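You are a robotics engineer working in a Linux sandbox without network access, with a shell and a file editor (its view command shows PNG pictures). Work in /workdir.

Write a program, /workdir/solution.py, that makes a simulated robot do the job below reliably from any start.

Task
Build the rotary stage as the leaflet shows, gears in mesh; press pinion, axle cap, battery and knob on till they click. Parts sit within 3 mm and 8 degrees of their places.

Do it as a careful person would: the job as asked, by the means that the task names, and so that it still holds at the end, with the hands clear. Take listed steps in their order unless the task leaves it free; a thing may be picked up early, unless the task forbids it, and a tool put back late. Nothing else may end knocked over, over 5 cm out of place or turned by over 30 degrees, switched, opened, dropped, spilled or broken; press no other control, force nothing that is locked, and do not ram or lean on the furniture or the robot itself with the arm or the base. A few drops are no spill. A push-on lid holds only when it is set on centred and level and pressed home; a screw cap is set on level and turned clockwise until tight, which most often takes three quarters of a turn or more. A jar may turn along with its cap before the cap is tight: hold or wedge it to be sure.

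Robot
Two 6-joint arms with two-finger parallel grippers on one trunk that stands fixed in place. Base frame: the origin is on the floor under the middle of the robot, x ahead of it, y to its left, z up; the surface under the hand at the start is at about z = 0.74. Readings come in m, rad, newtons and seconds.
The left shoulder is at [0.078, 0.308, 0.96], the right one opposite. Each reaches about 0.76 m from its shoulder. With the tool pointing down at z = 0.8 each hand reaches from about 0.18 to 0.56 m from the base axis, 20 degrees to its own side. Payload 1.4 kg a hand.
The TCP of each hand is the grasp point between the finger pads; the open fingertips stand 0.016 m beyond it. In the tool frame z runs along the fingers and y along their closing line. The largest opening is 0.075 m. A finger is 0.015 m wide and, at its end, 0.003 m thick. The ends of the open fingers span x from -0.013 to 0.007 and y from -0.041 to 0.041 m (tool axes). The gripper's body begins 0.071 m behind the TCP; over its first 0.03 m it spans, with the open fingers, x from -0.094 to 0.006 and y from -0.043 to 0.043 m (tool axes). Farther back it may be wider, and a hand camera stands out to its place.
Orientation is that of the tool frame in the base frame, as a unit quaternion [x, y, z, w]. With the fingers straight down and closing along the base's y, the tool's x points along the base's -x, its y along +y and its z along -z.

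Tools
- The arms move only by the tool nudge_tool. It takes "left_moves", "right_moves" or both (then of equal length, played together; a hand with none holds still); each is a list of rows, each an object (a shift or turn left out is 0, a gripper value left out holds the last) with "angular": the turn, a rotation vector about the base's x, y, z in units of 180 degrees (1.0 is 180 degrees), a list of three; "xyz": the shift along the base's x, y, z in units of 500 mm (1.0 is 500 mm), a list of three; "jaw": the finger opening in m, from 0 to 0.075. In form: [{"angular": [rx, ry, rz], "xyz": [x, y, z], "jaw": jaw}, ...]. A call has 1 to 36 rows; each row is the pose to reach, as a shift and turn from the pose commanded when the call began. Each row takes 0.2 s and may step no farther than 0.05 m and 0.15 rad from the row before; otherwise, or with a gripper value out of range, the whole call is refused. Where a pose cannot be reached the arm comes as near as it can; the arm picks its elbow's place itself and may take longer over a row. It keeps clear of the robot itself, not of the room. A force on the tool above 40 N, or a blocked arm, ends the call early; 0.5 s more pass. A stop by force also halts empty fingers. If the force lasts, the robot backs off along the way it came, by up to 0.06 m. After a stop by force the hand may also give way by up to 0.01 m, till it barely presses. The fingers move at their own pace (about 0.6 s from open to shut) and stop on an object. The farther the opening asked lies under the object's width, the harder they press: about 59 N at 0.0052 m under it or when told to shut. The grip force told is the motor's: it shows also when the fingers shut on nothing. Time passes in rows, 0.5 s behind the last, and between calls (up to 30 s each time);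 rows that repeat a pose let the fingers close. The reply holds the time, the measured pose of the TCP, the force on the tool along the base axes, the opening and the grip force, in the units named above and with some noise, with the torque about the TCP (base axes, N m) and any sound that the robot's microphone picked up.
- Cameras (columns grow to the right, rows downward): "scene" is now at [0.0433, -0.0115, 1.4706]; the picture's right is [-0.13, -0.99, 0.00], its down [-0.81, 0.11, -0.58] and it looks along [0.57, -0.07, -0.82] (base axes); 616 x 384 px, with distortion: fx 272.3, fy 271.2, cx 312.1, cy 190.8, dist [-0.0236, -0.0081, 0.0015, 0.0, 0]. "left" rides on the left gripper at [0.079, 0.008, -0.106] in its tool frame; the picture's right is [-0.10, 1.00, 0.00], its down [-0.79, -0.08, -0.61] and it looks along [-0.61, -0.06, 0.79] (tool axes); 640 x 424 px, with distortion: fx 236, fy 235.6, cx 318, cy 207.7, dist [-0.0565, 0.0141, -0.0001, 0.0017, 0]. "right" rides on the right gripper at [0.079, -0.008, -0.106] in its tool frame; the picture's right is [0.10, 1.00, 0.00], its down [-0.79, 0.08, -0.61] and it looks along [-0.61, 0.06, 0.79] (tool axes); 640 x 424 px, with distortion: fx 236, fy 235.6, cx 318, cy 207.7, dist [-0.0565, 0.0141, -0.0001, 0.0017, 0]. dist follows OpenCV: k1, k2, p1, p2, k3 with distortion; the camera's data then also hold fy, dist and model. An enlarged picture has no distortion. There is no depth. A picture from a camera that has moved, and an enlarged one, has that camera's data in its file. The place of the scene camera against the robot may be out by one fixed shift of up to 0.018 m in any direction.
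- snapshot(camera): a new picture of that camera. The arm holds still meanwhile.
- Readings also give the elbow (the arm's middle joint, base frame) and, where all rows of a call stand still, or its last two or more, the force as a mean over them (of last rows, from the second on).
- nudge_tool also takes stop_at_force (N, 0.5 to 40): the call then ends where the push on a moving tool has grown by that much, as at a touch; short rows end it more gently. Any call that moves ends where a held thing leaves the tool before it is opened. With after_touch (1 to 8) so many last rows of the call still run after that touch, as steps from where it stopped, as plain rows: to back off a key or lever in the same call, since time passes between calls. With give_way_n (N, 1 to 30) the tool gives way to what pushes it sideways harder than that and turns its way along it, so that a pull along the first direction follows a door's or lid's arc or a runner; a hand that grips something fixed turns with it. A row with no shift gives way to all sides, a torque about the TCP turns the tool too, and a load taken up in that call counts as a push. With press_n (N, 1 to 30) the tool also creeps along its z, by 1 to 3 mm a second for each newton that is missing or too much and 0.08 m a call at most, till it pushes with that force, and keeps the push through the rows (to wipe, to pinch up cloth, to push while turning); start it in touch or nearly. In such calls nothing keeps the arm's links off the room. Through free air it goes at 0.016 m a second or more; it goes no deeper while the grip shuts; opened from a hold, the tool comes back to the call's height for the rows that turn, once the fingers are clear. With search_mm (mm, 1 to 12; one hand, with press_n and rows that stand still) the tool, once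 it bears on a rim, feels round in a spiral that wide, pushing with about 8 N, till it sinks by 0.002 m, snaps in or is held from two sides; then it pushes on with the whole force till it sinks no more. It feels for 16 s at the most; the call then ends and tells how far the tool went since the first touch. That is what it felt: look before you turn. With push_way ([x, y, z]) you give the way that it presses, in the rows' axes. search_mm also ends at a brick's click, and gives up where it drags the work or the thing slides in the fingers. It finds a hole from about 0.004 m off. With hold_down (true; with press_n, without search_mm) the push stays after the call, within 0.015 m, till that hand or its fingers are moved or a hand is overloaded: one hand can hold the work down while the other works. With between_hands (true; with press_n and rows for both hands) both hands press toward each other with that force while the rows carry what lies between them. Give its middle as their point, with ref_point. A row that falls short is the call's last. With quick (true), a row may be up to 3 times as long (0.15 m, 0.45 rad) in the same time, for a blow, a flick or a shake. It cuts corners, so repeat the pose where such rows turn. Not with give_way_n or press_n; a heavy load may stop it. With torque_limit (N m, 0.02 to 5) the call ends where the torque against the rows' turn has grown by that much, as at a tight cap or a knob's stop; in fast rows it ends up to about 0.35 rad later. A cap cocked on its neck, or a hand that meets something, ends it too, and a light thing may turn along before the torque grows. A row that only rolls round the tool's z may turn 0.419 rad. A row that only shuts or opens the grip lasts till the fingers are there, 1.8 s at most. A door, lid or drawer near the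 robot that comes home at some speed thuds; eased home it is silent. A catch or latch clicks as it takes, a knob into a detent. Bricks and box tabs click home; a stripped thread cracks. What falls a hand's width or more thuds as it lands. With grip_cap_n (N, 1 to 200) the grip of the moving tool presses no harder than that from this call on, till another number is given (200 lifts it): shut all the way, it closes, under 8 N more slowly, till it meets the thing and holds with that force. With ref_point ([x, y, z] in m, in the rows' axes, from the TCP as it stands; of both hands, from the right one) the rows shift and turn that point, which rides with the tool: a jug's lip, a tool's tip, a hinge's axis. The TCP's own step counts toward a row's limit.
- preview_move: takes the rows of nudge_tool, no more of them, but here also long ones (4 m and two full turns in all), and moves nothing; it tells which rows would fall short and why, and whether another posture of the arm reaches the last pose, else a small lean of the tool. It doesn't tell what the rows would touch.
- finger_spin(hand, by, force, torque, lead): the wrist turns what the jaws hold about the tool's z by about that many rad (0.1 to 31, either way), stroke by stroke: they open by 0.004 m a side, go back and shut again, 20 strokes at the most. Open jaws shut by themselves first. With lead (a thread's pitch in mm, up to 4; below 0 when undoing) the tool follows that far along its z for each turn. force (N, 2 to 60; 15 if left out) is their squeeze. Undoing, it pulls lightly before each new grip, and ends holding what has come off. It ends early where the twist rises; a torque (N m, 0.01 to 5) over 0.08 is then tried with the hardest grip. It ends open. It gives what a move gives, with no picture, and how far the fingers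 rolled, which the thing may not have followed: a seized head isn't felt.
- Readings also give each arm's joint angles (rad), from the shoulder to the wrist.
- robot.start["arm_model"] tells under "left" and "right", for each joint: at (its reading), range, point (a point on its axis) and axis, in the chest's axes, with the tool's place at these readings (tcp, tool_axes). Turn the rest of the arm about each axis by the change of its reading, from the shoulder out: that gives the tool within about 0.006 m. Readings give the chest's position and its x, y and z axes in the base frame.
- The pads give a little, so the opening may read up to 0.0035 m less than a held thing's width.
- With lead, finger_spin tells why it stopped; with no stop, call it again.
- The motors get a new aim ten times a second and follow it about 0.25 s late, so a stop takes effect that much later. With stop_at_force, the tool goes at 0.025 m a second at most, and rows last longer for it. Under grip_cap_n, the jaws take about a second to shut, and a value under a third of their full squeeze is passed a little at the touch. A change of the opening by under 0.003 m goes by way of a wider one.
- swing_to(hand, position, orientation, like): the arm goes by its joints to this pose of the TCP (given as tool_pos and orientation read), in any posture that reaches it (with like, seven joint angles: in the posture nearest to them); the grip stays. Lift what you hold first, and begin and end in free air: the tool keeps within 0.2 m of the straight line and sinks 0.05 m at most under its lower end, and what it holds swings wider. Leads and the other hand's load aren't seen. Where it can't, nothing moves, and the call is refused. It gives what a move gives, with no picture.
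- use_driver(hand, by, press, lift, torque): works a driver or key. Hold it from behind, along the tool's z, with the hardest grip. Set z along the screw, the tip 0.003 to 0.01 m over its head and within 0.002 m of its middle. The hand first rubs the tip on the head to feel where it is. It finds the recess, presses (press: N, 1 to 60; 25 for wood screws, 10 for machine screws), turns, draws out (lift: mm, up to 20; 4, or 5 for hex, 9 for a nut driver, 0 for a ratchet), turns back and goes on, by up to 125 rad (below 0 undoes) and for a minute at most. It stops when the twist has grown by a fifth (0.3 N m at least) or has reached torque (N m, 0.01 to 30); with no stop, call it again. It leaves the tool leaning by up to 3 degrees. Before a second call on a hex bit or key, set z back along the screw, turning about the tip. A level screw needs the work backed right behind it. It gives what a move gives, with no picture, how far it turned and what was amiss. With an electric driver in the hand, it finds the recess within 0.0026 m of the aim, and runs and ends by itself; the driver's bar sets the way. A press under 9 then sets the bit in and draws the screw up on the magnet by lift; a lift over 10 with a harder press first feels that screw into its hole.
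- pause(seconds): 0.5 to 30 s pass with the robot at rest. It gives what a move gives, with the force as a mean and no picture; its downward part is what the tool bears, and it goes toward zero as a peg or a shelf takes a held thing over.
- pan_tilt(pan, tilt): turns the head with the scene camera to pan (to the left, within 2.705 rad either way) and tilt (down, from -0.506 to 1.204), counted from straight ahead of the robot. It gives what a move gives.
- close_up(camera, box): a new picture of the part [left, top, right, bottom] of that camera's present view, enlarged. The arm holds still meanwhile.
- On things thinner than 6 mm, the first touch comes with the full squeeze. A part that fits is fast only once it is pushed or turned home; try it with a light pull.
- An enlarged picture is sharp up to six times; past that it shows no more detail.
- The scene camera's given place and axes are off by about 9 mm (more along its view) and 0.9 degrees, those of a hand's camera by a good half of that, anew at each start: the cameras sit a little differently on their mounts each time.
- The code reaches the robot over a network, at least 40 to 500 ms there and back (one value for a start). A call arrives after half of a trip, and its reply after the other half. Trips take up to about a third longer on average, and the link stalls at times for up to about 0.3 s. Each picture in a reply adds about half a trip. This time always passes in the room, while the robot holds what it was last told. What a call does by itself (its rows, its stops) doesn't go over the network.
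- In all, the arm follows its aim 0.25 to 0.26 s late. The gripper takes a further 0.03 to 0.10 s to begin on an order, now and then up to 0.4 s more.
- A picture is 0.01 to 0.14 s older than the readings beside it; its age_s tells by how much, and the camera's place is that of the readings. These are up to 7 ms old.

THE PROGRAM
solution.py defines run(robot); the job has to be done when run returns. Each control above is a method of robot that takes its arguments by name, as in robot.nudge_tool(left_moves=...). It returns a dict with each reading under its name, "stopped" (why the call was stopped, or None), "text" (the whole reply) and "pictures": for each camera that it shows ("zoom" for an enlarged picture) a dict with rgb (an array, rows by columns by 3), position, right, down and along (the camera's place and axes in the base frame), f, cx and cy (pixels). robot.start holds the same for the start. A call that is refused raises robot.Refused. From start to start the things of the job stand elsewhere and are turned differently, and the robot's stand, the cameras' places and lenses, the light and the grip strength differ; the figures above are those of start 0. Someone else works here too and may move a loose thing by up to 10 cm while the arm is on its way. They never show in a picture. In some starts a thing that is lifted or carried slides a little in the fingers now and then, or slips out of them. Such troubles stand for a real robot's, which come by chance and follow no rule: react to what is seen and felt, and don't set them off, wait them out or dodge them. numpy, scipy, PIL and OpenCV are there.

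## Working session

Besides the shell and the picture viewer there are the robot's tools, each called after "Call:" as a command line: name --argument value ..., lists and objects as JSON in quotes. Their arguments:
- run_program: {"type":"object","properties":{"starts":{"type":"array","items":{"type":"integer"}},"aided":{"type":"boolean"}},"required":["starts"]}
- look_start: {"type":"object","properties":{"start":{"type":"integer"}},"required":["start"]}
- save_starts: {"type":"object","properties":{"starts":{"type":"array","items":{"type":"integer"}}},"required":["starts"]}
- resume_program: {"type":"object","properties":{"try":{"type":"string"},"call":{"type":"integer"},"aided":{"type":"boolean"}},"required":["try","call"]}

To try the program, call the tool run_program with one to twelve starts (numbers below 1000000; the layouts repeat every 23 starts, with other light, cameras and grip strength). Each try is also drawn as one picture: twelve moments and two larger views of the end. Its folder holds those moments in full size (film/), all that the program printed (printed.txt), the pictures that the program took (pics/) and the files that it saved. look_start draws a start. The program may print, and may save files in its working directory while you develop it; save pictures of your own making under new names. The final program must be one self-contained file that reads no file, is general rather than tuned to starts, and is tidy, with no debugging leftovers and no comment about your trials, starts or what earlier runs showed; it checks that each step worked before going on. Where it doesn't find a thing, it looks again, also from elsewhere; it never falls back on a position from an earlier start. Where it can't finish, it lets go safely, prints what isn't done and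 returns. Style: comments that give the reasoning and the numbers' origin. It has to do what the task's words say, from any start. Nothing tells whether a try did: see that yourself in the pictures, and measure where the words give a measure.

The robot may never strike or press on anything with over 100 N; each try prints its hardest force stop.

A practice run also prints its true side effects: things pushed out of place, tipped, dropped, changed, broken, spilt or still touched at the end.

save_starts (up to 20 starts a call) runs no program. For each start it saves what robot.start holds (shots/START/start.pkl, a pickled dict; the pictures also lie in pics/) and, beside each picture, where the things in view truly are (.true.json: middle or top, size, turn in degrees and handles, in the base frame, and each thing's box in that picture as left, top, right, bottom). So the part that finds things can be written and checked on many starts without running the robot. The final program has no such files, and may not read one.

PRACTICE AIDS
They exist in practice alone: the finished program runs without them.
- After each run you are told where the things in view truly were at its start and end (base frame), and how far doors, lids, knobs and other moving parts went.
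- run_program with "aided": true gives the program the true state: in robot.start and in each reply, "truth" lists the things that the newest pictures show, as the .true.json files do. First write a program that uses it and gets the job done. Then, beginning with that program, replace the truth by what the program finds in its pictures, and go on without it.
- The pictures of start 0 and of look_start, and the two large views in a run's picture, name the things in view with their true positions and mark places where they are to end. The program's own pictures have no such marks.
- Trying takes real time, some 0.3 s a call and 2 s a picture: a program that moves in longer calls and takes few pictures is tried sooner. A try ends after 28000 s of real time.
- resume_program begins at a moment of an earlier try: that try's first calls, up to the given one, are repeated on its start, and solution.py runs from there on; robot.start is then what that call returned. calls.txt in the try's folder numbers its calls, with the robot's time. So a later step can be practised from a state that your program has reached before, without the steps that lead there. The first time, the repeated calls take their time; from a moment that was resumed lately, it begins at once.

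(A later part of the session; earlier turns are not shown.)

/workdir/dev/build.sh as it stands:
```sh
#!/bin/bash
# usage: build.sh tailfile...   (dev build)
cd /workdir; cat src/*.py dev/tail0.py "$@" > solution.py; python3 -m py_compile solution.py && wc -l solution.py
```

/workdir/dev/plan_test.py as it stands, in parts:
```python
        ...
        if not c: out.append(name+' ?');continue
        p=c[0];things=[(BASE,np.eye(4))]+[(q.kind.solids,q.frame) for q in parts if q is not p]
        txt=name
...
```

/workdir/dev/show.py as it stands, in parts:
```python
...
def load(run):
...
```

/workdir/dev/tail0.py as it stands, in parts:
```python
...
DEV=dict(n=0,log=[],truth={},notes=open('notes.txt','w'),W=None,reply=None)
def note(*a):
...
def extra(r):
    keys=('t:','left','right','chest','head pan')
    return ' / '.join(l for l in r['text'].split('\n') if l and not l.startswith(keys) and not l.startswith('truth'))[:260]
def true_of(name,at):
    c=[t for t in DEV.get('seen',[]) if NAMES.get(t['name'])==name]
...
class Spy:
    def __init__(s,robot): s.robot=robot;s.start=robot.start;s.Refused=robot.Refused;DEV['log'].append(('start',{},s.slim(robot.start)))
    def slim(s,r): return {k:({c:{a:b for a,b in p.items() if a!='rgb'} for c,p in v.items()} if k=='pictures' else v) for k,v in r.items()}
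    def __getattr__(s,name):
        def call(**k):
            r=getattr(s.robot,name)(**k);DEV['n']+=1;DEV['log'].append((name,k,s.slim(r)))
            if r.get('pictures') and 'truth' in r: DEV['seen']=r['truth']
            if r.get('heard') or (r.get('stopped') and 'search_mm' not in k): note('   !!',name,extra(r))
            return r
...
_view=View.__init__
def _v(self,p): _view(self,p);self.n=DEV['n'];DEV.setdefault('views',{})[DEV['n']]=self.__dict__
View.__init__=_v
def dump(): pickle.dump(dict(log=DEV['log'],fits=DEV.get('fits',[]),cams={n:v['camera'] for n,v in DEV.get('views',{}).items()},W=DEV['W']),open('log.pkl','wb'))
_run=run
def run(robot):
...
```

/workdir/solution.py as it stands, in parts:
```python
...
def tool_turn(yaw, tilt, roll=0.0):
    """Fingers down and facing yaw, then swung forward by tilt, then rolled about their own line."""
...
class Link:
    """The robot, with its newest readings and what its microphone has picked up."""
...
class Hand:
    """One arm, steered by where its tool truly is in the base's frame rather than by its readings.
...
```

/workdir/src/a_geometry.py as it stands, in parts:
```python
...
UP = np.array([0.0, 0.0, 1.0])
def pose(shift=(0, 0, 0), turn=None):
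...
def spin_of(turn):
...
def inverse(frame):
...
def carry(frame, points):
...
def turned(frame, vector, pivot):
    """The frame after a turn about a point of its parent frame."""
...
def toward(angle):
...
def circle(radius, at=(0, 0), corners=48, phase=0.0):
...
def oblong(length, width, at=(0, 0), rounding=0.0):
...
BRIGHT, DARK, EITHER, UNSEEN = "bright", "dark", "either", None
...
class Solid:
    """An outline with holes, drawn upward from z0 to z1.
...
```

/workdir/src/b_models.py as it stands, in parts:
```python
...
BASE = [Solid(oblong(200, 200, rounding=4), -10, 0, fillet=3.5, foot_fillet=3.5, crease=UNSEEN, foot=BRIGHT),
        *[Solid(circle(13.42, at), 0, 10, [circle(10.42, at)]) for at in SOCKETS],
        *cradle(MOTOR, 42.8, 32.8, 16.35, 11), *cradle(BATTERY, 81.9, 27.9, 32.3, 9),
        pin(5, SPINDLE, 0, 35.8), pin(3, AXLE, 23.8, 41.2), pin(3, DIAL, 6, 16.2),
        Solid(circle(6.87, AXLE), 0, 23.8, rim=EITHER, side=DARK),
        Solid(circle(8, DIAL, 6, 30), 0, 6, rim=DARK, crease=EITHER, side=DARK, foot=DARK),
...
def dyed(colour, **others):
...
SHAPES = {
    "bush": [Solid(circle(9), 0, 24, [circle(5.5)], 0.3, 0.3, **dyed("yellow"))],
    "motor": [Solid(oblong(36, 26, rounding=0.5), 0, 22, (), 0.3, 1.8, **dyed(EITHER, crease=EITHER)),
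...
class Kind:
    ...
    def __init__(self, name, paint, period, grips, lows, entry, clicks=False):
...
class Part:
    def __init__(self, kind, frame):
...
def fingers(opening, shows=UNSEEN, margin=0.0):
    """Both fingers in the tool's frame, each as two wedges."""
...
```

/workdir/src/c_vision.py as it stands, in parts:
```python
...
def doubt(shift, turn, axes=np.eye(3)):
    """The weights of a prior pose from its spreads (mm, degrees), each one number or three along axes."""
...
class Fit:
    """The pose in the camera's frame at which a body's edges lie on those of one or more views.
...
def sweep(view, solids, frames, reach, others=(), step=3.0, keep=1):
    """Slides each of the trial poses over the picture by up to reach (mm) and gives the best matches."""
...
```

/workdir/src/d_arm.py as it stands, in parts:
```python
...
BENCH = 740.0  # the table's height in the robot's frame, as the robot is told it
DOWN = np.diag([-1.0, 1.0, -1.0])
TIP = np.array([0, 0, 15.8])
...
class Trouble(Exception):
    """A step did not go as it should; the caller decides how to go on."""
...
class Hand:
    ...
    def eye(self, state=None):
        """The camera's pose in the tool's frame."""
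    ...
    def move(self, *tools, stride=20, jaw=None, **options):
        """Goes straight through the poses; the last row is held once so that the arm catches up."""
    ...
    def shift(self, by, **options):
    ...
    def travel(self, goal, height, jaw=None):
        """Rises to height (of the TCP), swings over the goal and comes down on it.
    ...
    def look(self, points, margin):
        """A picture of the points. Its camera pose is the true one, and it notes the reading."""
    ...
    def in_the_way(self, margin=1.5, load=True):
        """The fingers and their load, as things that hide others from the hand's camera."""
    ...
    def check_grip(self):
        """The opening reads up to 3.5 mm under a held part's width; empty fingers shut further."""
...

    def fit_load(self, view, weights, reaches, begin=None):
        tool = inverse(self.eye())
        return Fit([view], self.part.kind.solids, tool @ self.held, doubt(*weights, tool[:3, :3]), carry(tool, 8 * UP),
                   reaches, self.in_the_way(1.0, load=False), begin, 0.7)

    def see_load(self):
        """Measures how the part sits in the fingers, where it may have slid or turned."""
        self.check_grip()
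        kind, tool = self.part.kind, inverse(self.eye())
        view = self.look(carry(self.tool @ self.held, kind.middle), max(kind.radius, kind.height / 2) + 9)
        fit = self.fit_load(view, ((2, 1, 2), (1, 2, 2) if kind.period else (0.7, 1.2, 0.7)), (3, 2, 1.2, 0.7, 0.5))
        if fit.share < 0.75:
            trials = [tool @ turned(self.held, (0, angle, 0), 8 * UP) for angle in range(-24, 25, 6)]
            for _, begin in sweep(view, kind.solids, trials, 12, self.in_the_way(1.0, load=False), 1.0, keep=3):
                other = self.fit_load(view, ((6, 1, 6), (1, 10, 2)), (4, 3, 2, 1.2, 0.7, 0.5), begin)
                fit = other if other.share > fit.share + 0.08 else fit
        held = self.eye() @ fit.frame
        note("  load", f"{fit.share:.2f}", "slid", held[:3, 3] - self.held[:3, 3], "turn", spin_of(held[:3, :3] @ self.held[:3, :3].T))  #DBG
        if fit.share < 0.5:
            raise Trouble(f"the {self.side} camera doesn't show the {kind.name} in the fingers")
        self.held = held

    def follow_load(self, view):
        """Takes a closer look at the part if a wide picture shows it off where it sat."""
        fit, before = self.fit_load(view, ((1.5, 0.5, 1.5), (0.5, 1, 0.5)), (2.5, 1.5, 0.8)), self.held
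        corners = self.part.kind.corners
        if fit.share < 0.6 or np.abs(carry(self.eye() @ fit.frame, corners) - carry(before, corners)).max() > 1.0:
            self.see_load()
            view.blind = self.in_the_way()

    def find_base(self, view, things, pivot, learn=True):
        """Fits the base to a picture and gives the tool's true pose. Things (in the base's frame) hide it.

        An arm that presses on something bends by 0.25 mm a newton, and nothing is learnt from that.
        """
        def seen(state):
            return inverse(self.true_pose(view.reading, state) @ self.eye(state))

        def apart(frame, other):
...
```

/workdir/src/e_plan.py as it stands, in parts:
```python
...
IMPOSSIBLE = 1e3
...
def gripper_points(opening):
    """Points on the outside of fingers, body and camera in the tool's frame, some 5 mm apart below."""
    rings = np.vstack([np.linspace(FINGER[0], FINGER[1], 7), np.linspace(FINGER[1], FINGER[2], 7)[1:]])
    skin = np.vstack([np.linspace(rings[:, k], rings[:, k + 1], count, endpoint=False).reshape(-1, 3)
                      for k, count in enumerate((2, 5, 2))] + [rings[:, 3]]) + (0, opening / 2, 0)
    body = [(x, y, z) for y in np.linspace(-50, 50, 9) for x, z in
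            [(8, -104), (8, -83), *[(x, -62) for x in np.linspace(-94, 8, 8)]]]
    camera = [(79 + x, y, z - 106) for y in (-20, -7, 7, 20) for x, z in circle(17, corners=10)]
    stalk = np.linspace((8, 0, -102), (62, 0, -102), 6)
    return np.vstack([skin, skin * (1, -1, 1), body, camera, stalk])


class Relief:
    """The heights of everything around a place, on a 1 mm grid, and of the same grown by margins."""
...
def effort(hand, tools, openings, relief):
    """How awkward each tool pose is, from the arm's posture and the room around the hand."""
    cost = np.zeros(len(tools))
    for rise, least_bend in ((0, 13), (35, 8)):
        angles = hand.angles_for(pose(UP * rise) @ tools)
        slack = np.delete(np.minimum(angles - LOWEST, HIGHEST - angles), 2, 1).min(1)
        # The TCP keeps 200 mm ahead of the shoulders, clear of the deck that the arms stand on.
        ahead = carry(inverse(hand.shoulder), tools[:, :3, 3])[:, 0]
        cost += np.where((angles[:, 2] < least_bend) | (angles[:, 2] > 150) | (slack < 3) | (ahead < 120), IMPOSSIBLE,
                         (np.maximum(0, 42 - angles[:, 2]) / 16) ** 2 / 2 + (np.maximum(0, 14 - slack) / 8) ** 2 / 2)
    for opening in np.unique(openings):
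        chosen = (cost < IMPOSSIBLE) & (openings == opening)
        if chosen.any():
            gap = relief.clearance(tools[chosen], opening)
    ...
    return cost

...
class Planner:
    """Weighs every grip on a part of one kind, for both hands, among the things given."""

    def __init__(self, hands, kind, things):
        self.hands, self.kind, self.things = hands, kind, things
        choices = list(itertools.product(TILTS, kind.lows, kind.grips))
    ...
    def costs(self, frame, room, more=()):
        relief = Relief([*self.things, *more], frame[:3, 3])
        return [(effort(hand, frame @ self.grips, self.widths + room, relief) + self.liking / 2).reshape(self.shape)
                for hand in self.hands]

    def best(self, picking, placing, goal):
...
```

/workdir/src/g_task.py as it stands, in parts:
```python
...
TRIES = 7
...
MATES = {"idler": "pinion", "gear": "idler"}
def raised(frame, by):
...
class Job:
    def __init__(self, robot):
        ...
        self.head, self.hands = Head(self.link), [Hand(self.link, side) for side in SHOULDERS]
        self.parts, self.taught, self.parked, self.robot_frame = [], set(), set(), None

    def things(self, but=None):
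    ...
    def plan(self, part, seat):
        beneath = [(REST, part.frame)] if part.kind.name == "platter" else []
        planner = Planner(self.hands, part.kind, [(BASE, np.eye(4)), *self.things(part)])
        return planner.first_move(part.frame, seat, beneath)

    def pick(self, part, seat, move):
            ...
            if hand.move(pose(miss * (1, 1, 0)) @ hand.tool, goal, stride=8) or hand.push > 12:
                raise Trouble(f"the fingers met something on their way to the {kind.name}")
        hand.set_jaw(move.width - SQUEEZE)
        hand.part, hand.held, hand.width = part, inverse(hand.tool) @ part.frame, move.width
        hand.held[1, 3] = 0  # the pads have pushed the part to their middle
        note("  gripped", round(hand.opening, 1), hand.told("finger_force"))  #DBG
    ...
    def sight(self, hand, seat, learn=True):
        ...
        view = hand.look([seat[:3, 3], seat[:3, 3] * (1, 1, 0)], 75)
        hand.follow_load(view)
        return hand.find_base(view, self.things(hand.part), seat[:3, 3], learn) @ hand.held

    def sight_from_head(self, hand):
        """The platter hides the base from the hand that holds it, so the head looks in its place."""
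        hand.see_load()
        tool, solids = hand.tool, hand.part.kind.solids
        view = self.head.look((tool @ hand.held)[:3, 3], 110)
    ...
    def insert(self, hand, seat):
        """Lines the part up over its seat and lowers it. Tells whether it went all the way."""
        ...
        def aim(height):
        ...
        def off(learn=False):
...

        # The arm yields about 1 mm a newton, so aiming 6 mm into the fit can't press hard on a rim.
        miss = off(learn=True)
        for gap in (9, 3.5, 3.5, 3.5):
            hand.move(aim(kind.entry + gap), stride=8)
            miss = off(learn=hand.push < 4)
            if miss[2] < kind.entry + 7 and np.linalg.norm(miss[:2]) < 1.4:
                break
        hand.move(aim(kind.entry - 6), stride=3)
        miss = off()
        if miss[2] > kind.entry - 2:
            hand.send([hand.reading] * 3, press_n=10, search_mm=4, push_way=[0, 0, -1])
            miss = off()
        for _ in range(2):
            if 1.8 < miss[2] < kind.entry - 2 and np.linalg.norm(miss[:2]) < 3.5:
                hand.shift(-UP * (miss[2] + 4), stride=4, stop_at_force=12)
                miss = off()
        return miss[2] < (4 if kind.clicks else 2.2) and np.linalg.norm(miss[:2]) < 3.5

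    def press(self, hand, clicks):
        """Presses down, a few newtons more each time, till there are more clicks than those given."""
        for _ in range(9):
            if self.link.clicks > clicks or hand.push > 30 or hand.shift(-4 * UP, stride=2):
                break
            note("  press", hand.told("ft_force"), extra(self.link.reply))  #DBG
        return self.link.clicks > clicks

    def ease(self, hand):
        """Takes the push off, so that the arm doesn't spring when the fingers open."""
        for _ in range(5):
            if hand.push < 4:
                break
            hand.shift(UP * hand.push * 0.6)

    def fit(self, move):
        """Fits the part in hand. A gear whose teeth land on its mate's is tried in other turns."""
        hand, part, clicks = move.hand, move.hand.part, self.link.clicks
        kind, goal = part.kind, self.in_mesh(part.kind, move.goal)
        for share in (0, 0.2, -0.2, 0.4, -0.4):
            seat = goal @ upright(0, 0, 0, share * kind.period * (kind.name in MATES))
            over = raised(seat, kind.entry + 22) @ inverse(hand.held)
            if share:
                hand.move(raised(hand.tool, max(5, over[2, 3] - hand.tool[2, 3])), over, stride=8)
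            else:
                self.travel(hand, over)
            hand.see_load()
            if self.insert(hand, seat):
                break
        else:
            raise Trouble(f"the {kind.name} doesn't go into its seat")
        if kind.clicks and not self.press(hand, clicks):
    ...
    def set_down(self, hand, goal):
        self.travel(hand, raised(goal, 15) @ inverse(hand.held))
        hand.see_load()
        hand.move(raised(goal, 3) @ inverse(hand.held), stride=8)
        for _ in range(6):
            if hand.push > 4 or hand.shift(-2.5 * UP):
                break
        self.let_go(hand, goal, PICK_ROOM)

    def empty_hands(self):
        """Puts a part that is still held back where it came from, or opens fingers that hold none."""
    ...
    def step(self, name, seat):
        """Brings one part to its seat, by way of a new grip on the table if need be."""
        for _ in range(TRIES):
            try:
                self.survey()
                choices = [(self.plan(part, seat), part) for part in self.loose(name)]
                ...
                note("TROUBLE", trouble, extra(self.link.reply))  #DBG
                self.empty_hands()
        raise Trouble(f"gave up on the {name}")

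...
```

```bash
cd /workdir; python3 - <<'E'
import re
def sub(f,a,b):
    s=open(f).read(); assert s.count(a)==1,(f,a,s.count(a)); open(f,'w').write(s.replace(a,b))
# dev logging: keep no pictures in memory, cap the calls
sub('dev/tail0.py',"""def _v(self,p): _view(self,p);self.n=DEV['n'];DEV.setdefault('views',{})[DEV['n']]=self.__dict__
""","""def _v(self,p):
    for v in DEV.get('live',[]): DEV['cams'][v.n]=v.camera
    _view(self,p);self.n=DEV['n'];DEV['live']=DEV.get('live',[])[-4:]+[self];DEV.setdefault('cams',{})[self.n]=self.camera
""")
sub('dev/tail0.py',"cams={n:v['camera'] for n,v in DEV.get('views',{}).items()}","cams={**DEV.get('cams',{}),**{v.n:v.camera for v in DEV.get('live',[])}}")
sub('dev/tail0.py',"            r=getattr(s.robot,name)(**k);","            if DEV['n']>DEV.get('cap',800): raise RuntimeError('call cap')\n            r=getattr(s.robot,name)(**k);")
sub('dev/tail0.py',"if r.get('heard') or (r.get('stopped') and 'search_mm' not in k): note","if r.get('heard') or r.get('stopped') or any('out of reach' in key for key in r): note")
sub('dev/tail0.py',"return {k:({c:{a:b for a,b in p.items() if a!='rgb'} for c,p in v.items()} if k=='pictures' else v) for k,v in r.items()}","return {k:({c:{a:b for a,b in p.items() if a!='rgb'} for c,p in v.items()} if k=='pictures' else v) for k,v in r.items() if k!='text'}")
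sub('dev/tail0.py',"keys=('t:','left','right','chest','head pan')\n    return ' / '.join(l for l in r['text'].split('\\n') if l and not l.startswith(keys) and not l.startswith('truth'))[:260]",
 "keys=('t:','left_','right_','chest','head pan','left joints','right joints','stops so far','truth')\n    return ' / '.join(l for l in r['text'].split('\\n') if l and not l.startswith(keys))[:200]")
sub('src/b_models.py','0.3, 0.3, **dyed("yellow"))]','0.3, 0.3, **dyed("yellow", crease=EITHER, bore=EITHER))]')

# load: measured in free air only
s=open('src/d_arm.py').read()
a=s.index('    def fit_load(');b=s.index('    def find_base(')
s=s[:a]+'''    def see_load(self):
        """Measures how the part sits in the fingers. If it isn't as gripped, it may have slid down or swung."""
        self.check_grip()
        kind, tool = self.part.kind, inverse(self.eye())
        size, others = max(kind.radius, kind.height / 2), self.in_the_way(1.0, load=False)

        def fit_from(held, shift, turn):
            return Fit([view], kind.solids, tool @ held, doubt(shift, turn, tool[:3, :3]), carry(tool, 8 * UP),
                       (3, 2, 1.2, 0.7, 0.5), others, step=0.7)

        view = self.look(carry(self.tool @ self.held, kind.middle), size + 9)
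        fit = fit_from(self.held, (2, 1, 2), (1, 2, 2) if kind.period else (0.7, 1.2, 0.7))
        if fit.share < 0.8:
            view = self.look(carry(self.tool @ self.held, kind.middle) - 8 * UP, size + 18)
            down, fit = -self.tool[2, :3], fit_from(self.held, (2, 1, 2), (1, 2, 2))
            trials = [tool @ turned(pose(down * drop) @ self.held, (0, angle, 0), 8 * UP)
                      for drop in range(0, 25, 4) for angle in range(-24, 25, 8)]
            for _, begin in sweep(view, kind.solids, trials, 5, others, 1.0, keep=5):
                other = fit_from(self.eye() @ begin, (4, 1, 4), (1, 5, 2))
                fit = other if other.share > fit.share + 0.08 else fit
        held = self.eye() @ fit.frame
        note("  load", f"{fit.share:.2f}", "slid", held[:3, 3] - self.held[:3, 3], "turn", spin_of(held[:3, :3] @ self.held[:3, :3].T))  #DBG
        if fit.share < 0.6:
            raise Trouble(f"the {self.side} camera doesn't show the {kind.name} in the fingers")
        self.held = held

'''+s[b:]
open('src/d_arm.py','w').write(s)
sub('src/g_task.py',"        hand.follow_load(view)\n","")
sub('src/g_task.py',"        hand.see_load()\n        tool, solids","        tool, solids")
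s=open('src/g_task.py').read()
a=s.index('        # The arm yields about 1 mm a newton');b=s.index('    def press(')
s=s[:a]+'''        miss = off(learn=True)
        for gap in (9, 3.5, 3.5, 3.5):
            hand.move(aim(kind.entry + gap), stride=8)
            miss = off(learn=hand.push < 4)
            if miss[2] < kind.entry + 7 and np.linalg.norm(miss[:2]) < 1.4:
                break
        # The arm yields about 1 mm a newton, so a part that lands on the rim bears on it only lightly.
        hand.move(aim(kind.entry - 3.5), stride=3)
        radii = [0, 2.5, 3, 4, 4.5]
        for _ in range(9):
            miss = off()
            if np.linalg.norm(miss[:2]) > 6:
                break
            if miss[2] < (4 if kind.clicks else 2.2):
                return np.linalg.norm(miss[:2]) < 3.5
            if hand.push < 2.5:
                hand.shift(-UP * (miss[2] + 4 if miss[2] < kind.entry - 2 else 3), stride=4, stop_at_force=12)
            elif radii:
                self.feel(hand, miss, radii.pop(0))
            else:
                break
        return False

    def feel(self, hand, miss, radius):
        """Slides a part that is caught toward its seat and round it, pushing with about 4 N.

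        A harder push would swing the wrist and take the part farther off. Teeth and corners are
        also turned a little to and fro.
        """
        kind, tool = hand.part.kind, hand.tool
        middle, foot = np.r_[-miss[:2], 0.7 * (hand.push - 4)], (tool @ hand.held)[:3, 3]
        twist = kind.period / 4 if kind.name in MATES else 2 * (kind.period == 180)
        ring = [pose(middle + radius * toward(angle)) @ turned(tool, UP * twist * toward(angle)[1], foot)
                for angle in range(0, 361, 36) if radius]
        hand.move(pose(middle) @ tool, *ring, pose(middle) @ tool, stride=3)

'''+s[b:]
s=s.replace('''            if share:
                hand.move(raised(hand.tool, max(5, over[2, 3] - hand.tool[2, 3])), over, stride=8)
            else:
                self.travel(hand, over)
            hand.see_load()
            if self.insert(hand, seat):
                break
''','''            if share:
                hand.move(over, stride=8)
            else:
                self.travel(hand, over)
            hand.see_load()
            if self.insert(hand, seat):
                break
            hand.shift(UP * (over[2, 3] - hand.tool[2, 3] + hand.push), stride=8)
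''')
s=s.replace('''        hand.move(raised(goal, 3) @ inverse(hand.held), stride=8)
        for _ in range(6):
            if hand.push > 4 or hand.shift(-2.5 * UP):
                break
''','''        hand.move(raised(goal, 6) @ inverse(hand.held), stride=8)
        for _ in range(8):
            if hand.push > 4 or hand.shift(-2.5 * UP):
                break
''')
s=s.replace("self.travel(hand, raised(goal, 15) @ inverse(hand.held))","self.travel(hand, raised(goal, 25) @ inverse(hand.held))")
s=s.replace('''                raise Trouble(f"the fingers met something on their way to the {kind.name}")
        hand.set_jaw''','''                raise Trouble(f"the fingers met something on their way to the {kind.name}")
        if np.linalg.norm(miss[:2]) > 5 or abs(miss[2]) > 4:
            raise Trouble(f"the {hand.side} arm falls short of the {kind.name}")
        hand.set_jaw''')
s=s.replace('''        planner = Planner(self.hands, part.kind, [(BASE, np.eye(4)), *self.things(part)])
''','''        planner = Planner(self.hands, part.kind, [(BASE, np.eye(4)), (DECK, self.robot_frame), *self.things(part)], self.failed)
''')
s=s.replace("self.parts, self.taught, self.parked, self.robot_frame = [], set(), set(), None","self.parts, self.taught, self.parked, self.robot_frame = [], set(), set(), None\n        self.failed = []  # (hand, tool pose) wherever the present step went wrong")
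s=s.replace('''        for _ in range(TRIES):
            try:
''','''        self.failed = []
        for _ in range(TRIES):
            try:
''')
s=s.replace('''                self.empty_hands()
        raise''','''                self.failed += [(hand, hand.tool) for hand in self.hands if hand not in self.parked]
                self.empty_hands()
        raise''')
open('src/g_task.py','w').write(s)
sub('src/e_plan.py','''    def __init__(self, hands, kind, things):
        self.hands, self.kind, self.things = hands, kind, things''','''    def __init__(self, hands, kind, things, failed=()):
        self.hands, self.kind, self.things, self.failed = hands, kind, things, failed''')
sub('src/e_plan.py','''        relief = Relief([*self.things, *more], frame[:3, 3])
        return [(effort(hand, frame @ self.grips, self.widths + room, relief) + self.liking / 2).reshape(self.shape)
                for hand in self.hands]
''','''        relief, tools = Relief([*self.things, *more], frame[:3, 3]), frame @ self.grips
        costs = [effort(hand, tools, self.widths + room, relief) + self.liking / 2 for hand in self.hands]
        for hand, tool in self.failed:
            # Where a hand has failed, it had better come in turned by 25 degrees or more.
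            if np.linalg.norm(tool[:2, 3] - frame[:2, 3]) < 45:
                apart = np.linalg.norm(tools[:, :3, :3] - tool[:3, :3], axis=(1, 2))
                costs[self.hands.index(hand)] += 2 * np.exp(-(apart / 0.5) ** 2)
        return [cost.reshape(self.shape) for cost in costs]
''')
sub('src/e_plan.py','''        # The TCP keeps 200 mm ahead of the shoulders, clear of the deck that the arms stand on.
        ahead = carry(inverse(hand.shoulder), tools[:, :3, 3])[:, 0]
''','')
sub('src/e_plan.py'," | (slack < 3) | (ahead < 120), IMPOSSIBLE,"," | (slack < 3), IMPOSSIBLE,")
sub('src/d_arm.py','''DOWN = np.diag''','''DECK = [Solid(oblong(368, 1000), 800, 875)]  # what the arms stand on, with the gap that they keep to it
DOWN = np.diag''')
E
grep -n "DECK" src/*.py; python3 - <<'E'
import json,glob
# nearest parts to the robot over all layouts
rows=[]
for s in range(23):
    T=json.load(open(f'/workdir/shots/{s}/pics/000_scene.true.json'))['things']
    for t in T: rows.append((t['centre'][0],t['centre'][1],s,t['name']))
for r in sorted(rows)[:14]: print(r)
E
```

```text
src/d_arm.py:13:DECK = [Solid(oblong(368, 1000), 800, 875)]  # what the arms stand on, with the gap that they keep to it
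src/g_task.py:111:        planner = Planner(self.hands, part.kind, [(BASE, np.eye(4)), (DECK, self.robot_frame), *self.things(part)], self.failed)
(0.223, -0.328, 10, 'gear motor')
(0.233, -0.182, 0, 'speed knob')
(0.24, 0.476, 13, 'roller post')
(0.245, 0.157, 13, 'gear motor')
(0.255, -0.32, 0, 'stage battery')
(0.256, 0.546, 15, 'roller post')
(0.259, 0.094, 12, 'roller post')
(0.264, 0.052, 13, 'roller post')
(0.274, -0.094, 0, 'axle cap')
(0.278, 0.271, 15, 'roller post')
(0.283, -0.113, 9, 'roller post')
(0.284, 0.302, 2, 'roller post')
(0.291, 0.325, 13, 'platter rest')
(0.291, 0.325, 13, 'stage platter')
```

```bash
cd /workdir; grep -h -A22 '"platter rest"' shots/13/pics/000_scene.true.json | tr -d ' \n' | cut -c1-300; echo; grep -l "platter rest" shots/*/pics/*.true.json | wc -l
cat > dev/tail3.py <<'E'

def run(robot):
    link=Link(robot);hand=Hand(link,'left');out=open('probe.txt','w')
    start=hand.reading
    def probe(label,poses):
        rows=[{"xyz":((p[:3,3]-start[:3,3])/500).tolist(),"angular":(spin_of(p[:3,:3]@start[:3,:3].T)/180).tolist()} for p in poses]
        try: r=robot.preview_move(left_moves=rows)
        except robot.Refused as e: print(label,'refused',e,file=out);return
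        print(label,'::',r['text'][:700].replace('\n',' / '),file=out)
    for y in (0,):
      for yaw,tilt in ((0,0),(0,30),(-90,0),(-90,30),(-135,10),(-170,10)):
        for z in (760,800,840,880,920):
            probe(f'y{y} yaw{yaw} tilt{tilt} z{z} x=350-6k',[pose((350-6*k,y,z),tool_turn(yaw,tilt)) for k in range(36)])
    for yaw,tilt in ((0,0),(0,-20),(-90,0),(90,0),(90,20)):
        probe(f'y300 yaw{yaw} tilt{tilt} z760 x=350-6k',[pose((350-6*k,300,760),tool_turn(yaw,tilt)) for k in range(36)])
E
cat src/*.py dev/tail3.py > solution.py
```

```text
{"time_s":0.0,"things":[{"name":"rollerpost","centre":[0.264,0.052,0.764],"size":[0.02,0.02,0.048],"yaw":78.0,"tilt":0,"foot_top_z":[0.74,0.788],"box":[311,276,319,289]},{"name":"rollerpost","centre":[0.307,-0.02,0.764],"size":[0.02,0.02,0.048],"yaw":-12.0,"tilt":0,"foot_top_z":[0.74,0.788],"box":[3

63
```

Call:
run_program --starts '[0]'

```text
start 0: the program ran to its end; ended at 4 s after 35 calls; force stops 0; side effects: none; picture: runs/011_start0/film.png
truly, at the start (base frame, m): roller post middle [0.63, 0.14, 0.764], turned -64.0 degrees; roller post middle [0.622, 0.21, 0.764], turned -38.0 degrees; roller post middle [0.418, 0.05, 0.764], turned 88.0 degrees; brass bush middle [0.471, 0.072, 0.752], turned -160.0 degrees; gear motor middle [0.645, -0.221, 0.756], turned 33.0 degrees; yellow idler gear middle [0.42, -0.473, 0.745], turned -40.0 degrees; blue drive gear middle [0.373, -0.362, 0.752], turned -147.0 degrees; stage platter middle [0.718, 0.006, 0.759], turned -111.0 degrees; red pinion middle [0.352, -0.252, 0.749], turned -120.0 degrees; axle cap middle [0.274, -0.094, 0.746], turned -44.0 degrees; stage battery middle [0.255, -0.32, 0.752], turned -20.0 degrees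; speed knob middle [0.233, -0.182, 0.748], turned -50.0 degrees; stage base middle [0.469, -0.122, 0.767], turned -135.0 degrees; rotary stage leaflet middle [0.709, -0.389, 0.873], turned -134.0 degrees
truly, at the end (base frame, m): roller post middle [0.63, 0.14, 0.764], turned -64.0 degrees; roller post middle [0.622, 0.21, 0.764], turned -38.0 degrees; roller post middle [0.418, 0.05, 0.764], turned 88.0 degrees; brass bush middle [0.471, 0.072, 0.752], turned -160.0 degrees; gear motor middle [0.645, -0.221, 0.756], turned 33.0 degrees; yellow idler gear middle [0.42, -0.473, 0.745], turned -40.0 degrees; blue drive gear middle [0.373, -0.362, 0.752], turned -147.0 degrees; stage platter middle [0.718, 0.006, 0.759], turned -111.0 degrees; red pinion middle [0.352, -0.252, 0.749], turned -120.0 degrees; axle cap middle [0.274, -0.094, 0.746], turned -44.0 degrees; stage battery middle [0.255, -0.32, 0.752], turned -20.0 degrees; speed knob middle [0.233, -0.182, 0.748], turned -50.0 degrees; stage base middle [0.469, -0.122, 0.767], turned -135.0 degrees; rotary stage leaflet middle [0.709, -0.389, 0.873], turned -134.0 degrees
```

```bash
cd /workdir; head -c 1500 runs/011_start0/probe.txt; echo; echo; cut -c1-260 runs/011_start0/probe.txt | sed 's/row 1: [^;]*;//' | tail -n 34; python3 - <<'E'
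import json,glob
n=0
for f in sorted(glob.glob('/workdir/shots/*/pics/*.true.json')):
    for t in json.load(open(f))['things']:
        if t['name']=='platter rest' and n<3: print(f,t);n+=1
E
```

```text
y0 yaw0 tilt0 z760 x=350-6k :: left hand would fall short: row 32, 33, 34, 35, 36 (row 32: the arm would meet the robot's body; short by 0.007 m and 0.0 rad; no clear posture reaches the last pose from here)
y0 yaw0 tilt0 z800 x=350-6k :: left hand would fall short: row 32, 33, 34, 35, 36 (row 32: the arm would meet the robot's body; short by 0.007 m and 0.0 rad; no clear posture reaches the last pose from here)
y0 yaw0 tilt0 z840 x=350-6k :: left hand would fall short: row 32, 33, 34, 35, 36 (row 32: the arm would meet the robot's body; short by 0.007 m and 0.0 rad; no clear posture reaches the last pose from here)
y0 yaw0 tilt0 z880 x=350-6k :: every row is in reach
y0 yaw0 tilt0 z920 x=350-6k :: every row is in reach
y0 yaw0 tilt30 z760 x=350-6k :: left hand would fall short: row 8, 9, 10, 11, 12, 13, 14, 15, 16, 17, 18, 19, 20, 21, 22, 23, 24, 25, 26, 27, 28, 29, 30, 31, 32, 33, 34, 35, 36 (row 8: the arm would meet the robot's body; short by 0.006 m and 0.0 rad; no clear posture reaches the last pose from here)
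y0 yaw0 tilt30 z800 x=350-6k :: left hand would fall short: row 8, 9, 10, 11, 12, 13, 14, 15, 16, 17, 18, 19, 20, 21, 22, 23, 24, 25, 26, 27, 28, 29, 30, 31, 32, 33, 34, 35, 36 (row 8: the arm would meet the robot's body; short by 0.006 m and 0.0 rad; no clear posture reaches the last pose from here)
y0 yaw0 tilt30 z840 x=350-6k :: left hand would fall short: row 30, 31, 32, 33, 34, 35, 36 (row 30: the arm would meet the robot's body; short by 0.006 m and 0.0 rad;

y0 yaw0 tilt0 z800 x=350-6k :: left hand would fall short: row 32, 33, 34, 35, 36 (row 32: the arm would meet the robot's body; short by 0.007 m and 0.0 rad; no clear posture reaches the last pose from here)
y0 yaw0 tilt0 z840 x=350-6k :: left hand would fall short: row 32, 33, 34, 35, 36 (row 32: the arm would meet the robot's body; short by 0.007 m and 0.0 rad; no clear posture reaches the last pose from here)
y0 yaw0 tilt0 z880 x=350-6k :: every row is in reach
y0 yaw0 tilt0 z920 x=350-6k :: every row is in reach
y0 yaw0 tilt30 z760 x=350-6k :: left hand would fall short: row 8, 9, 10, 11, 12, 13, 14, 15, 16, 17, 18, 19, 20, 21, 22, 23, 24, 25, 26, 27, 28, 29, 30, 31, 32, 33, 34, 35, 36 (row 8: the arm would meet the robot's body; short by 0.006 m and 0.0 rad; no clear
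y0 yaw0 tilt30 z800 x=350-6k :: left hand would fall short: row 8, 9, 10, 11, 12, 13, 14, 15, 16, 17, 18, 19, 20, 21, 22, 23, 24, 25, 26, 27, 28, 29, 30, 31, 32, 33, 34, 35, 36 (row 8: the arm would meet the robot's body; short by 0.006 m and 0.0 rad; no clear
y0 yaw0 tilt30 z840 x=350-6k :: left hand would fall short: row 30, 31, 32, 33, 34, 35, 36 (row 30: the arm would meet the robot's body; short by 0.006 m and 0.0 rad; no clear posture reaches the last pose from here)
y0 yaw0 tilt30 z880 x=350-6k :: every row is in reach
y0 yaw0 tilt30 z920 x=350-6k :: every row is in reach
y0 yaw-90 tilt0 z760 x=350-6k :: left hand would fall short: row 22, 23, 24, 25, 26, 27, 28, 29, 30, 31, 32, 33, 34, 35, 36 (row 22: the arm would meet the robot's body; short by 0.004 m and 0.0 rad; no clear posture reaches the last pose from here)
y0 yaw-90 tilt0 z800 x=350-6k :: left hand would fall short: row 1, 2, 3, 4, 5, 6, 7, 8, 9, 10, 11, 12, 13, 14, 15, 16, 17, 18, 19, 20, 21, 22, 23, 24, 25, 26, 27, 28, 29, 30, 31, 32, 33, 34, 35, 36 ( short by 0.005 m an
y0 yaw-90 tilt0 z840 x=350-6k :: left hand would fall short: row 1, 2, 3, 4, 5, 6, 7, 8, 9, 10, 11, 12, 13, 14, 15, 16, 17, 18, 19, 20, 21, 22, 23, 24, 25, 26, 27, 28, 29, 30, 31, 32, 33, 34, 35, 36 ( short by 0.018 m an
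y0 yaw-90 tilt0 z880 x=350-6k :: left hand would fall short: row 1, 2, 3, 4, 5, 6, 7, 8, 9, 10, 11, 12, 13, 14, 15, 16, 17, 18, 19, 20, 21, 22, 23, 24, 25, 26, 27, 28, 29, 30, 31, 32, 33, 34, 35, 36 ( short by 0.013 m an
y0 yaw-90 tilt0 z920 x=350-6k :: every row is in reach
y0 yaw-90 tilt30 z760 x=350-6k :: left hand would fall short: row 22, 23, 24, 25, 26, 27, 28, 29, 30, 31, 32, 33, 34, 35, 36 (row 22: the arm would meet the robot's body; short by 0.004 m and 0.0 rad; no clear posture reaches the last pose from here)
y0 yaw-90 tilt30 z800 x=350-6k :: left hand would fall short: row 22, 23, 24, 25, 26, 27, 28, 29, 30, 31, 32, 33, 34, 35, 36 (row 22: the arm would meet the robot's body; short by 0.004 m and 0.0 rad; no clear posture reaches the last pose from here)
y0 yaw-90 tilt30 z840 x=350-6k :: left hand would fall short: row 25, 26, 27, 28, 29, 30, 31, 32, 33, 34, 35, 36 (row 25: the arm would meet the robot's body; short by 0.008 m and 0.0 rad; no clear posture reaches the last pose from here)
y0 yaw-90 tilt30 z880 x=350-6k :: every row is in reach
y0 yaw-90 tilt30 z920 x=350-6k :: every row is in reach
y0 yaw-135 tilt10 z760 x=350-6k :: left hand would fall short: row 16, 17, 18, 19, 20, 21, 22, 23, 24, 25, 26, 27, 28, 29, 30, 31, 32, 33, 34, 35, 36 (row 16: the arm would meet the robot's body; short by 0.006 m and 0.0 rad; no clear posture reaches the last 
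y0 yaw-135 tilt10 z800 x=350-6k :: left hand would fall short: row 18, 19, 20, 21, 22, 23, 24, 25, 26, 27, 28, 29, 30, 31, 32, 33, 34, 35, 36 (row 18: the arm would meet the robot's body; short by 0.004 m and 0.0 rad; no clear posture reaches the last pose fro
y0 yaw-135 tilt10 z840 x=350-6k :: left hand would fall short: row 24, 25, 26, 27, 28, 29, 30, 31, 32, 33, 34, 35, 36 (row 24: the arm would meet the robot's body; short by 0.003 m and 0.0 rad; no clear posture reaches the last pose from here)
y0 yaw-135 tilt10 z880 x=350-6k :: every row is in reach
y0 yaw-135 tilt10 z920 x=350-6k :: every row is in reach
y0 yaw-170 tilt10 z760 x=350-6k :: left hand would fall short: row 1, 2, 3, 4, 5, 6, 18, 19, 20, 21, 22, 23, 24, 25, 26, 27, 28, 29, 30, 31, 32, 33, 34, 35, 36 ( short by 0.015 m and 0.105 rad; no clear posture 
y0 yaw-170 tilt10 z800 x=350-6k :: left hand would fall short: row 1, 2, 3, 4, 5, 6, 21, 22, 23, 24, 25, 26, 27, 28, 29, 30, 31, 32, 33, 34, 35, 36 ( short by 0.015 m and 0.105 rad; no clear posture reaches the 
y0 yaw-170 tilt10 z840 x=350-6k :: left hand would fall short: row 1, 2, 3, 4, 5, 6, 27, 28, 29, 30, 31, 32, 33, 34, 35, 36 ( short by 0.014 m and 0.105 rad; no clear posture reaches the last pose from here)
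y0 yaw-170 tilt10 z880 x=350-6k :: left hand would fall short: row 1, 2, 3, 4, 5, 6 ( short by 0.014 m and 0.105 rad; another posture of the arm reaches the last pose)
y0 yaw-170 tilt10 z920 x=350-6k :: left hand would fall short: row 1, 2, 3, 4, 5, 6 ( short by 0.013 m and 0.105 rad; another posture of the arm reaches the last pose)
y300 yaw0 tilt0 z760 x=350-6k :: left hand would fall short: row 26, 27, 28, 29, 30, 31, 32, 33, 34, 35, 36 (row 26: the arm would meet the robot's body; short by 0.006 m and 0.0 rad; no clear posture reaches the last pose from here)
y300 yaw0 tilt-20 z760 x=350-6k :: left hand would fall short: row 34, 35, 36 (row 34: the arm would meet the robot's body; short by 0.006 m and 0.0 rad; no clear posture reaches the last pose from here; it does with the tool turned by [0.0, 0.524, 0.0] rad ab
y300 yaw-90 tilt0 z760 x=350-6k :: left hand would fall short: row 22, 23, 24, 25, 26, 27, 28, 29, 30, 31, 32, 33, 34, 35, 36 (row 22: the arm would meet the robot's body; short by 0.004 m and 0.0 rad; no clear posture reaches the last pose from here)
y300 yaw90 tilt0 z760 x=350-6k :: left hand would fall short: row 22, 23, 24, 25, 26, 27, 28, 29, 30, 31, 32, 33, 34, 35, 36 (row 22: the arm would meet the robot's body; short by 0.004 m and 0.0 rad; no clear posture reaches the last pose from here)
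y300 yaw90 tilt20 z760 x=350-6k :: left hand would fall short: row 22, 23, 24, 25, 26, 27, 28, 29, 30, 31, 32, 33, 34, 35, 36 (row 22: the arm would meet the robot's body; short by 0.004 m and 0.0 rad; no clear posture reaches the last pose from here)
/workdir/shots/1/pics/000_left.true.json {'name': 'platter rest', 'centre': [0.483, 0.347, 0.75], 'size': [0.09, 0.09, 0.02], 'yaw': -102.0, 'tilt': 0, 'foot_top_z': [0.74, 0.76], 'box': [401, 169, 448, 188]}
/workdir/shots/1/pics/000_right.true.json {'name': 'platter rest', 'centre': [0.483, 0.347, 0.75], 'size': [0.09, 0.09, 0.02], 'yaw': -102.0, 'tilt': 0, 'foot_top_z': [0.74, 0.76], 'box': [522, 216, 570, 231]}
/workdir/shots/1/pics/000_scene.true.json {'name': 'platter rest', 'centre': [0.483, 0.347, 0.75], 'size': [0.09, 0.09, 0.02], 'yaw': -102.0, 'tilt': 0, 'foot_top_z': [0.74, 0.76], 'box': [232, 165, 243, 173]}
```

```bash
cd /workdir; python3 - <<'E'
def sub(f,a,b):
    s=open(f).read(); assert s.count(a)==1,(f,a,s.count(a)); open(f,'w').write(s.replace(a,b))
sub('src/d_arm.py','DECK = [Solid(oblong(368, 1000), 800, 875)]  # what the arms stand on, with the gap that they keep to it',
 'DECK = [Solid(oblong(346, 1000), 800, 858)]  # what the arms stand on, and the gap that they keep to it')
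sub('src/e_plan.py','''    camera = [(79 + x, y, z - 106) for y in (-20, -7, 7, 20) for x, z in circle(17, corners=10)]
''','''    case = np.array([(62, -119), (96, -93), (110, -111), (76, -137)])  # 42 x 42 x 23 mm, behind the lens
    camera = [(x, y, z) for y in (-21, -7, 7, 21) for k in range(3) for x, z in np.linspace(case[k], case[k + 1], 4)]
''')
E
cd dev; sed -i 's/things=\[(BASE,np.eye(4))\]+/things=[(BASE,np.eye(4)),(DECK,W)]+/' plan_test.py; (python3 plan_test.py $(seq 0 11) > /tmp/p1.txt &  python3 plan_test.py $(seq 12 22) > /tmp/p2.txt; wait); cat /tmp/p1.txt /tmp/p2.txt; cd ..; dev/build.sh
```

```text
0 1s bush r27:0.9 | motor r33:2.1 | pinion r10:0.0 | idler r10:0.0 | cap r10:0.6 | gear r10:0.0 | post l46:1.4 | post l27:0.3 | post r10:0.0 | battery r0:2.1 | knob l10:0.3 | platter r10:99.0
1 1s bush l33:1.1 | motor l10:0.6 | pinion r20:0.1 | idler r27:0.3 | cap r46:2.2 | gear r27:0.3 | post l20:0.1 | post l10:0.0 | post l33:0.5 | battery l20:0.1 | knob l10:0.0 | platter l10:0.0
2 1s bush l0:0.6 | motor r27:0.3 | pinion r10:0.0 | idler r27:0.6 | cap r0:0.6 | gear r20:0.1 | post l27:0.3 | post l10:0.0 | post l0:0.1 | battery l10:99.0 | knob r10:0.0 | platter l20:0.1
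3 1s bush l0:0.6 | motor l27:0.3 | pinion r10:0.0 | idler r10:0.1 | cap r0:0.6 | gear r27:0.3 | post l27:0.3 | post l10:0.0 | post l33:0.5 | battery l10:99.0 | knob r10:0.0 | platter l20:0.1
4 1s bush l20:0.7 | motor r10:0.9 | pinion r10:0.0 | idler r33:0.6 | cap r10:0.6 | gear r10:0.0 | post l33:0.6 | post l10:0.0 | post l20:0.1 | battery r10:0.0 | knob r27:0.3 | platter l27:0.3
5 1s bush l20:0.7 | motor r27:0.3 | pinion r20:0.1 | idler r33:1.1 | cap r27:1.0 | gear r27:0.4 | post l33:0.5 | post l10:0.0 | post l0:0.1 | battery l10:99.0 | knob r20:0.1 | platter l20:0.1
6 1s bush l10:0.6 | motor r27:0.3 | pinion r10:0.0 | idler r20:0.1 | cap r38:1.5 | gear r27:0.3 | post l20:0.2 | post l10:0.0 | post l10:0.0 | battery r10:0.1 | knob r10:0.0 | platter l10:0.0
7 1s bush r20:0.7 | motor r27:0.3 | pinion r33:0.5 | idler r10:0.0 | cap r10:0.6 | gear r10:0.0 | post r33:0.5 | post l42:1.0 | post l20:0.1 | battery r10:0.0 | knob r10:0.0 | platter l27:0.3
8 1s bush l10:0.6 | motor l27:3.3 l27:0.3 | pinion l10:0.0 | idler l20:0.1 | cap l20:0.7 | gear r42:1.0 | post l10:0.0 | post l10:0.0 | post l10:0.0 | battery r42:1.1 | knob l10:0.0 | platter l20:0.1
9 1s bush l20:0.7 | motor r27:0.3 | pinion r10:0.0 | idler r10:0.0 | cap r20:0.7 | gear r27:0.4 | post r20:0.1 | post l10:0.0 | post r20:0.1 | battery r10:0.0 | knob r10:0.0 | platter l27:0.3
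10 1s bush l42:1.5 | motor r10:0.7 | pinion r10:0.0 | idler r10:0.0 | cap r10:0.6 | gear r20:0.1 | post r27:0.3 | post l38:0.7 | post l42:0.9 | battery r20:0.1 | knob r10:0.0 | platter r20:99.0
11 1s bush l20:0.7 | motor r27:0.3 | pinion r20:0.1 | idler r27:0.3 | cap r27:0.9 | gear r38:0.7 | post l33:0.5 | post l10:0.0 | post l0:0.1 | battery r33:0.5 | knob r10:0.0 | platter l20:0.1
12 1s bush l10:0.6 | motor r33:0.5 | pinion r27:0.3 | idler r46:3.7 | cap l20:0.7 | gear l10:99.0 | post l20:0.1 | post l10:0.0 | post r10:0.0 | battery r20:0.1 | knob r0:0.1 | platter l10:0.0
13 1s bush l10:0.6 | motor l0:0.1 | pinion r50:1.7 | idler l20:0.1 | cap l10:0.6 | gear r20:0.1 | post l10:0.0 | post l10:0.0 | post l10:0.0 | battery l42:1.0 | knob r20:0.2 | platter l10:0.0
14 1s bush l27:0.9 | motor r27:0.3 | pinion r20:0.1 | idler r42:2.1 | cap r27:0.9 | gear r27:0.3 | post l20:0.1 | post l10:0.0 | post l10:0.0 | battery r20:0.3 | knob l10:0.0 | platter l10:0.0
15 1s bush l10:0.6 | motor l27:0.3 | pinion l10:0.0 | idler l10:0.0 | cap l42:1.7 | gear l27:0.3 | post l10:0.0 | post l10:0.0 | post l10:0.0 | battery l10:99.0 | knob l10:0.0 | platter l10:0.0
16 1s bush l10:0.6 | motor l33:0.6 | pinion r33:0.5 | idler l42:4.0 | cap l27:0.9 | gear r42:1.0 | post l27:0.3 | post l10:0.0 | post l10:0.0 | battery l20:0.1 | knob r20:0.1 | platter l27:0.3
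17 1s bush l27:0.9 | motor l27:0.3 | pinion r10:0.0 | idler r38:1.5 | cap r20:0.7 | gear r20:0.2 | post l27:0.3 | post l33:0.5 | post l0:0.1 | battery r10:0.0 | knob r10:0.0 | platter l20:0.1
18 1s bush r46:1.8 | motor r33:0.5 | pinion r33:0.5 | idler r46:3.5 | cap r38:1.3 | gear r50:1.4 | post r50:2.2 | post l33:0.6 | post r20:0.1 | battery r38:0.8 | knob r0:0.1 | platter l54:2.3
19 1s bush r10:0.6 | motor r27:0.3 | pinion r10:0.0 | idler r10:0.0 | cap r10:0.6 | gear r20:0.1 | post r27:0.3 | post l38:0.9 | post r10:0.0 | battery r10:1.0 | knob r38:0.7 | platter l27:0.3
20 1s bush l33:1.1 | motor l27:0.3 | pinion r20:0.1 | idler l20:0.1 | cap l0:0.6 | gear r27:0.3 | post l20:0.1 | post l10:0.0 | post l10:0.0 | battery r20:0.3 | knob r10:0.0 | platter l10:0.0
21 1s bush l33:1.1 | motor r27:0.3 | pinion r27:99.0 | idler r33:0.6 | cap r33:1.1 | gear r54:99.0 | post l46:1.5 | post l20:0.1 | post r20:0.1 | battery l20:99.0 | knob r27:0.3 | platter l38:0.7
22 1s bush l10:0.6 | motor l38:0.8 | pinion r27:0.3 | idler r20:0.1 | cap r20:0.7 | gear r46:1.2 | post l20:0.2 | post l10:0.0 | post l10:0.0 | battery r10:0.1 | knob r10:0.0 | platter l10:0.0
1611 solution.py
```

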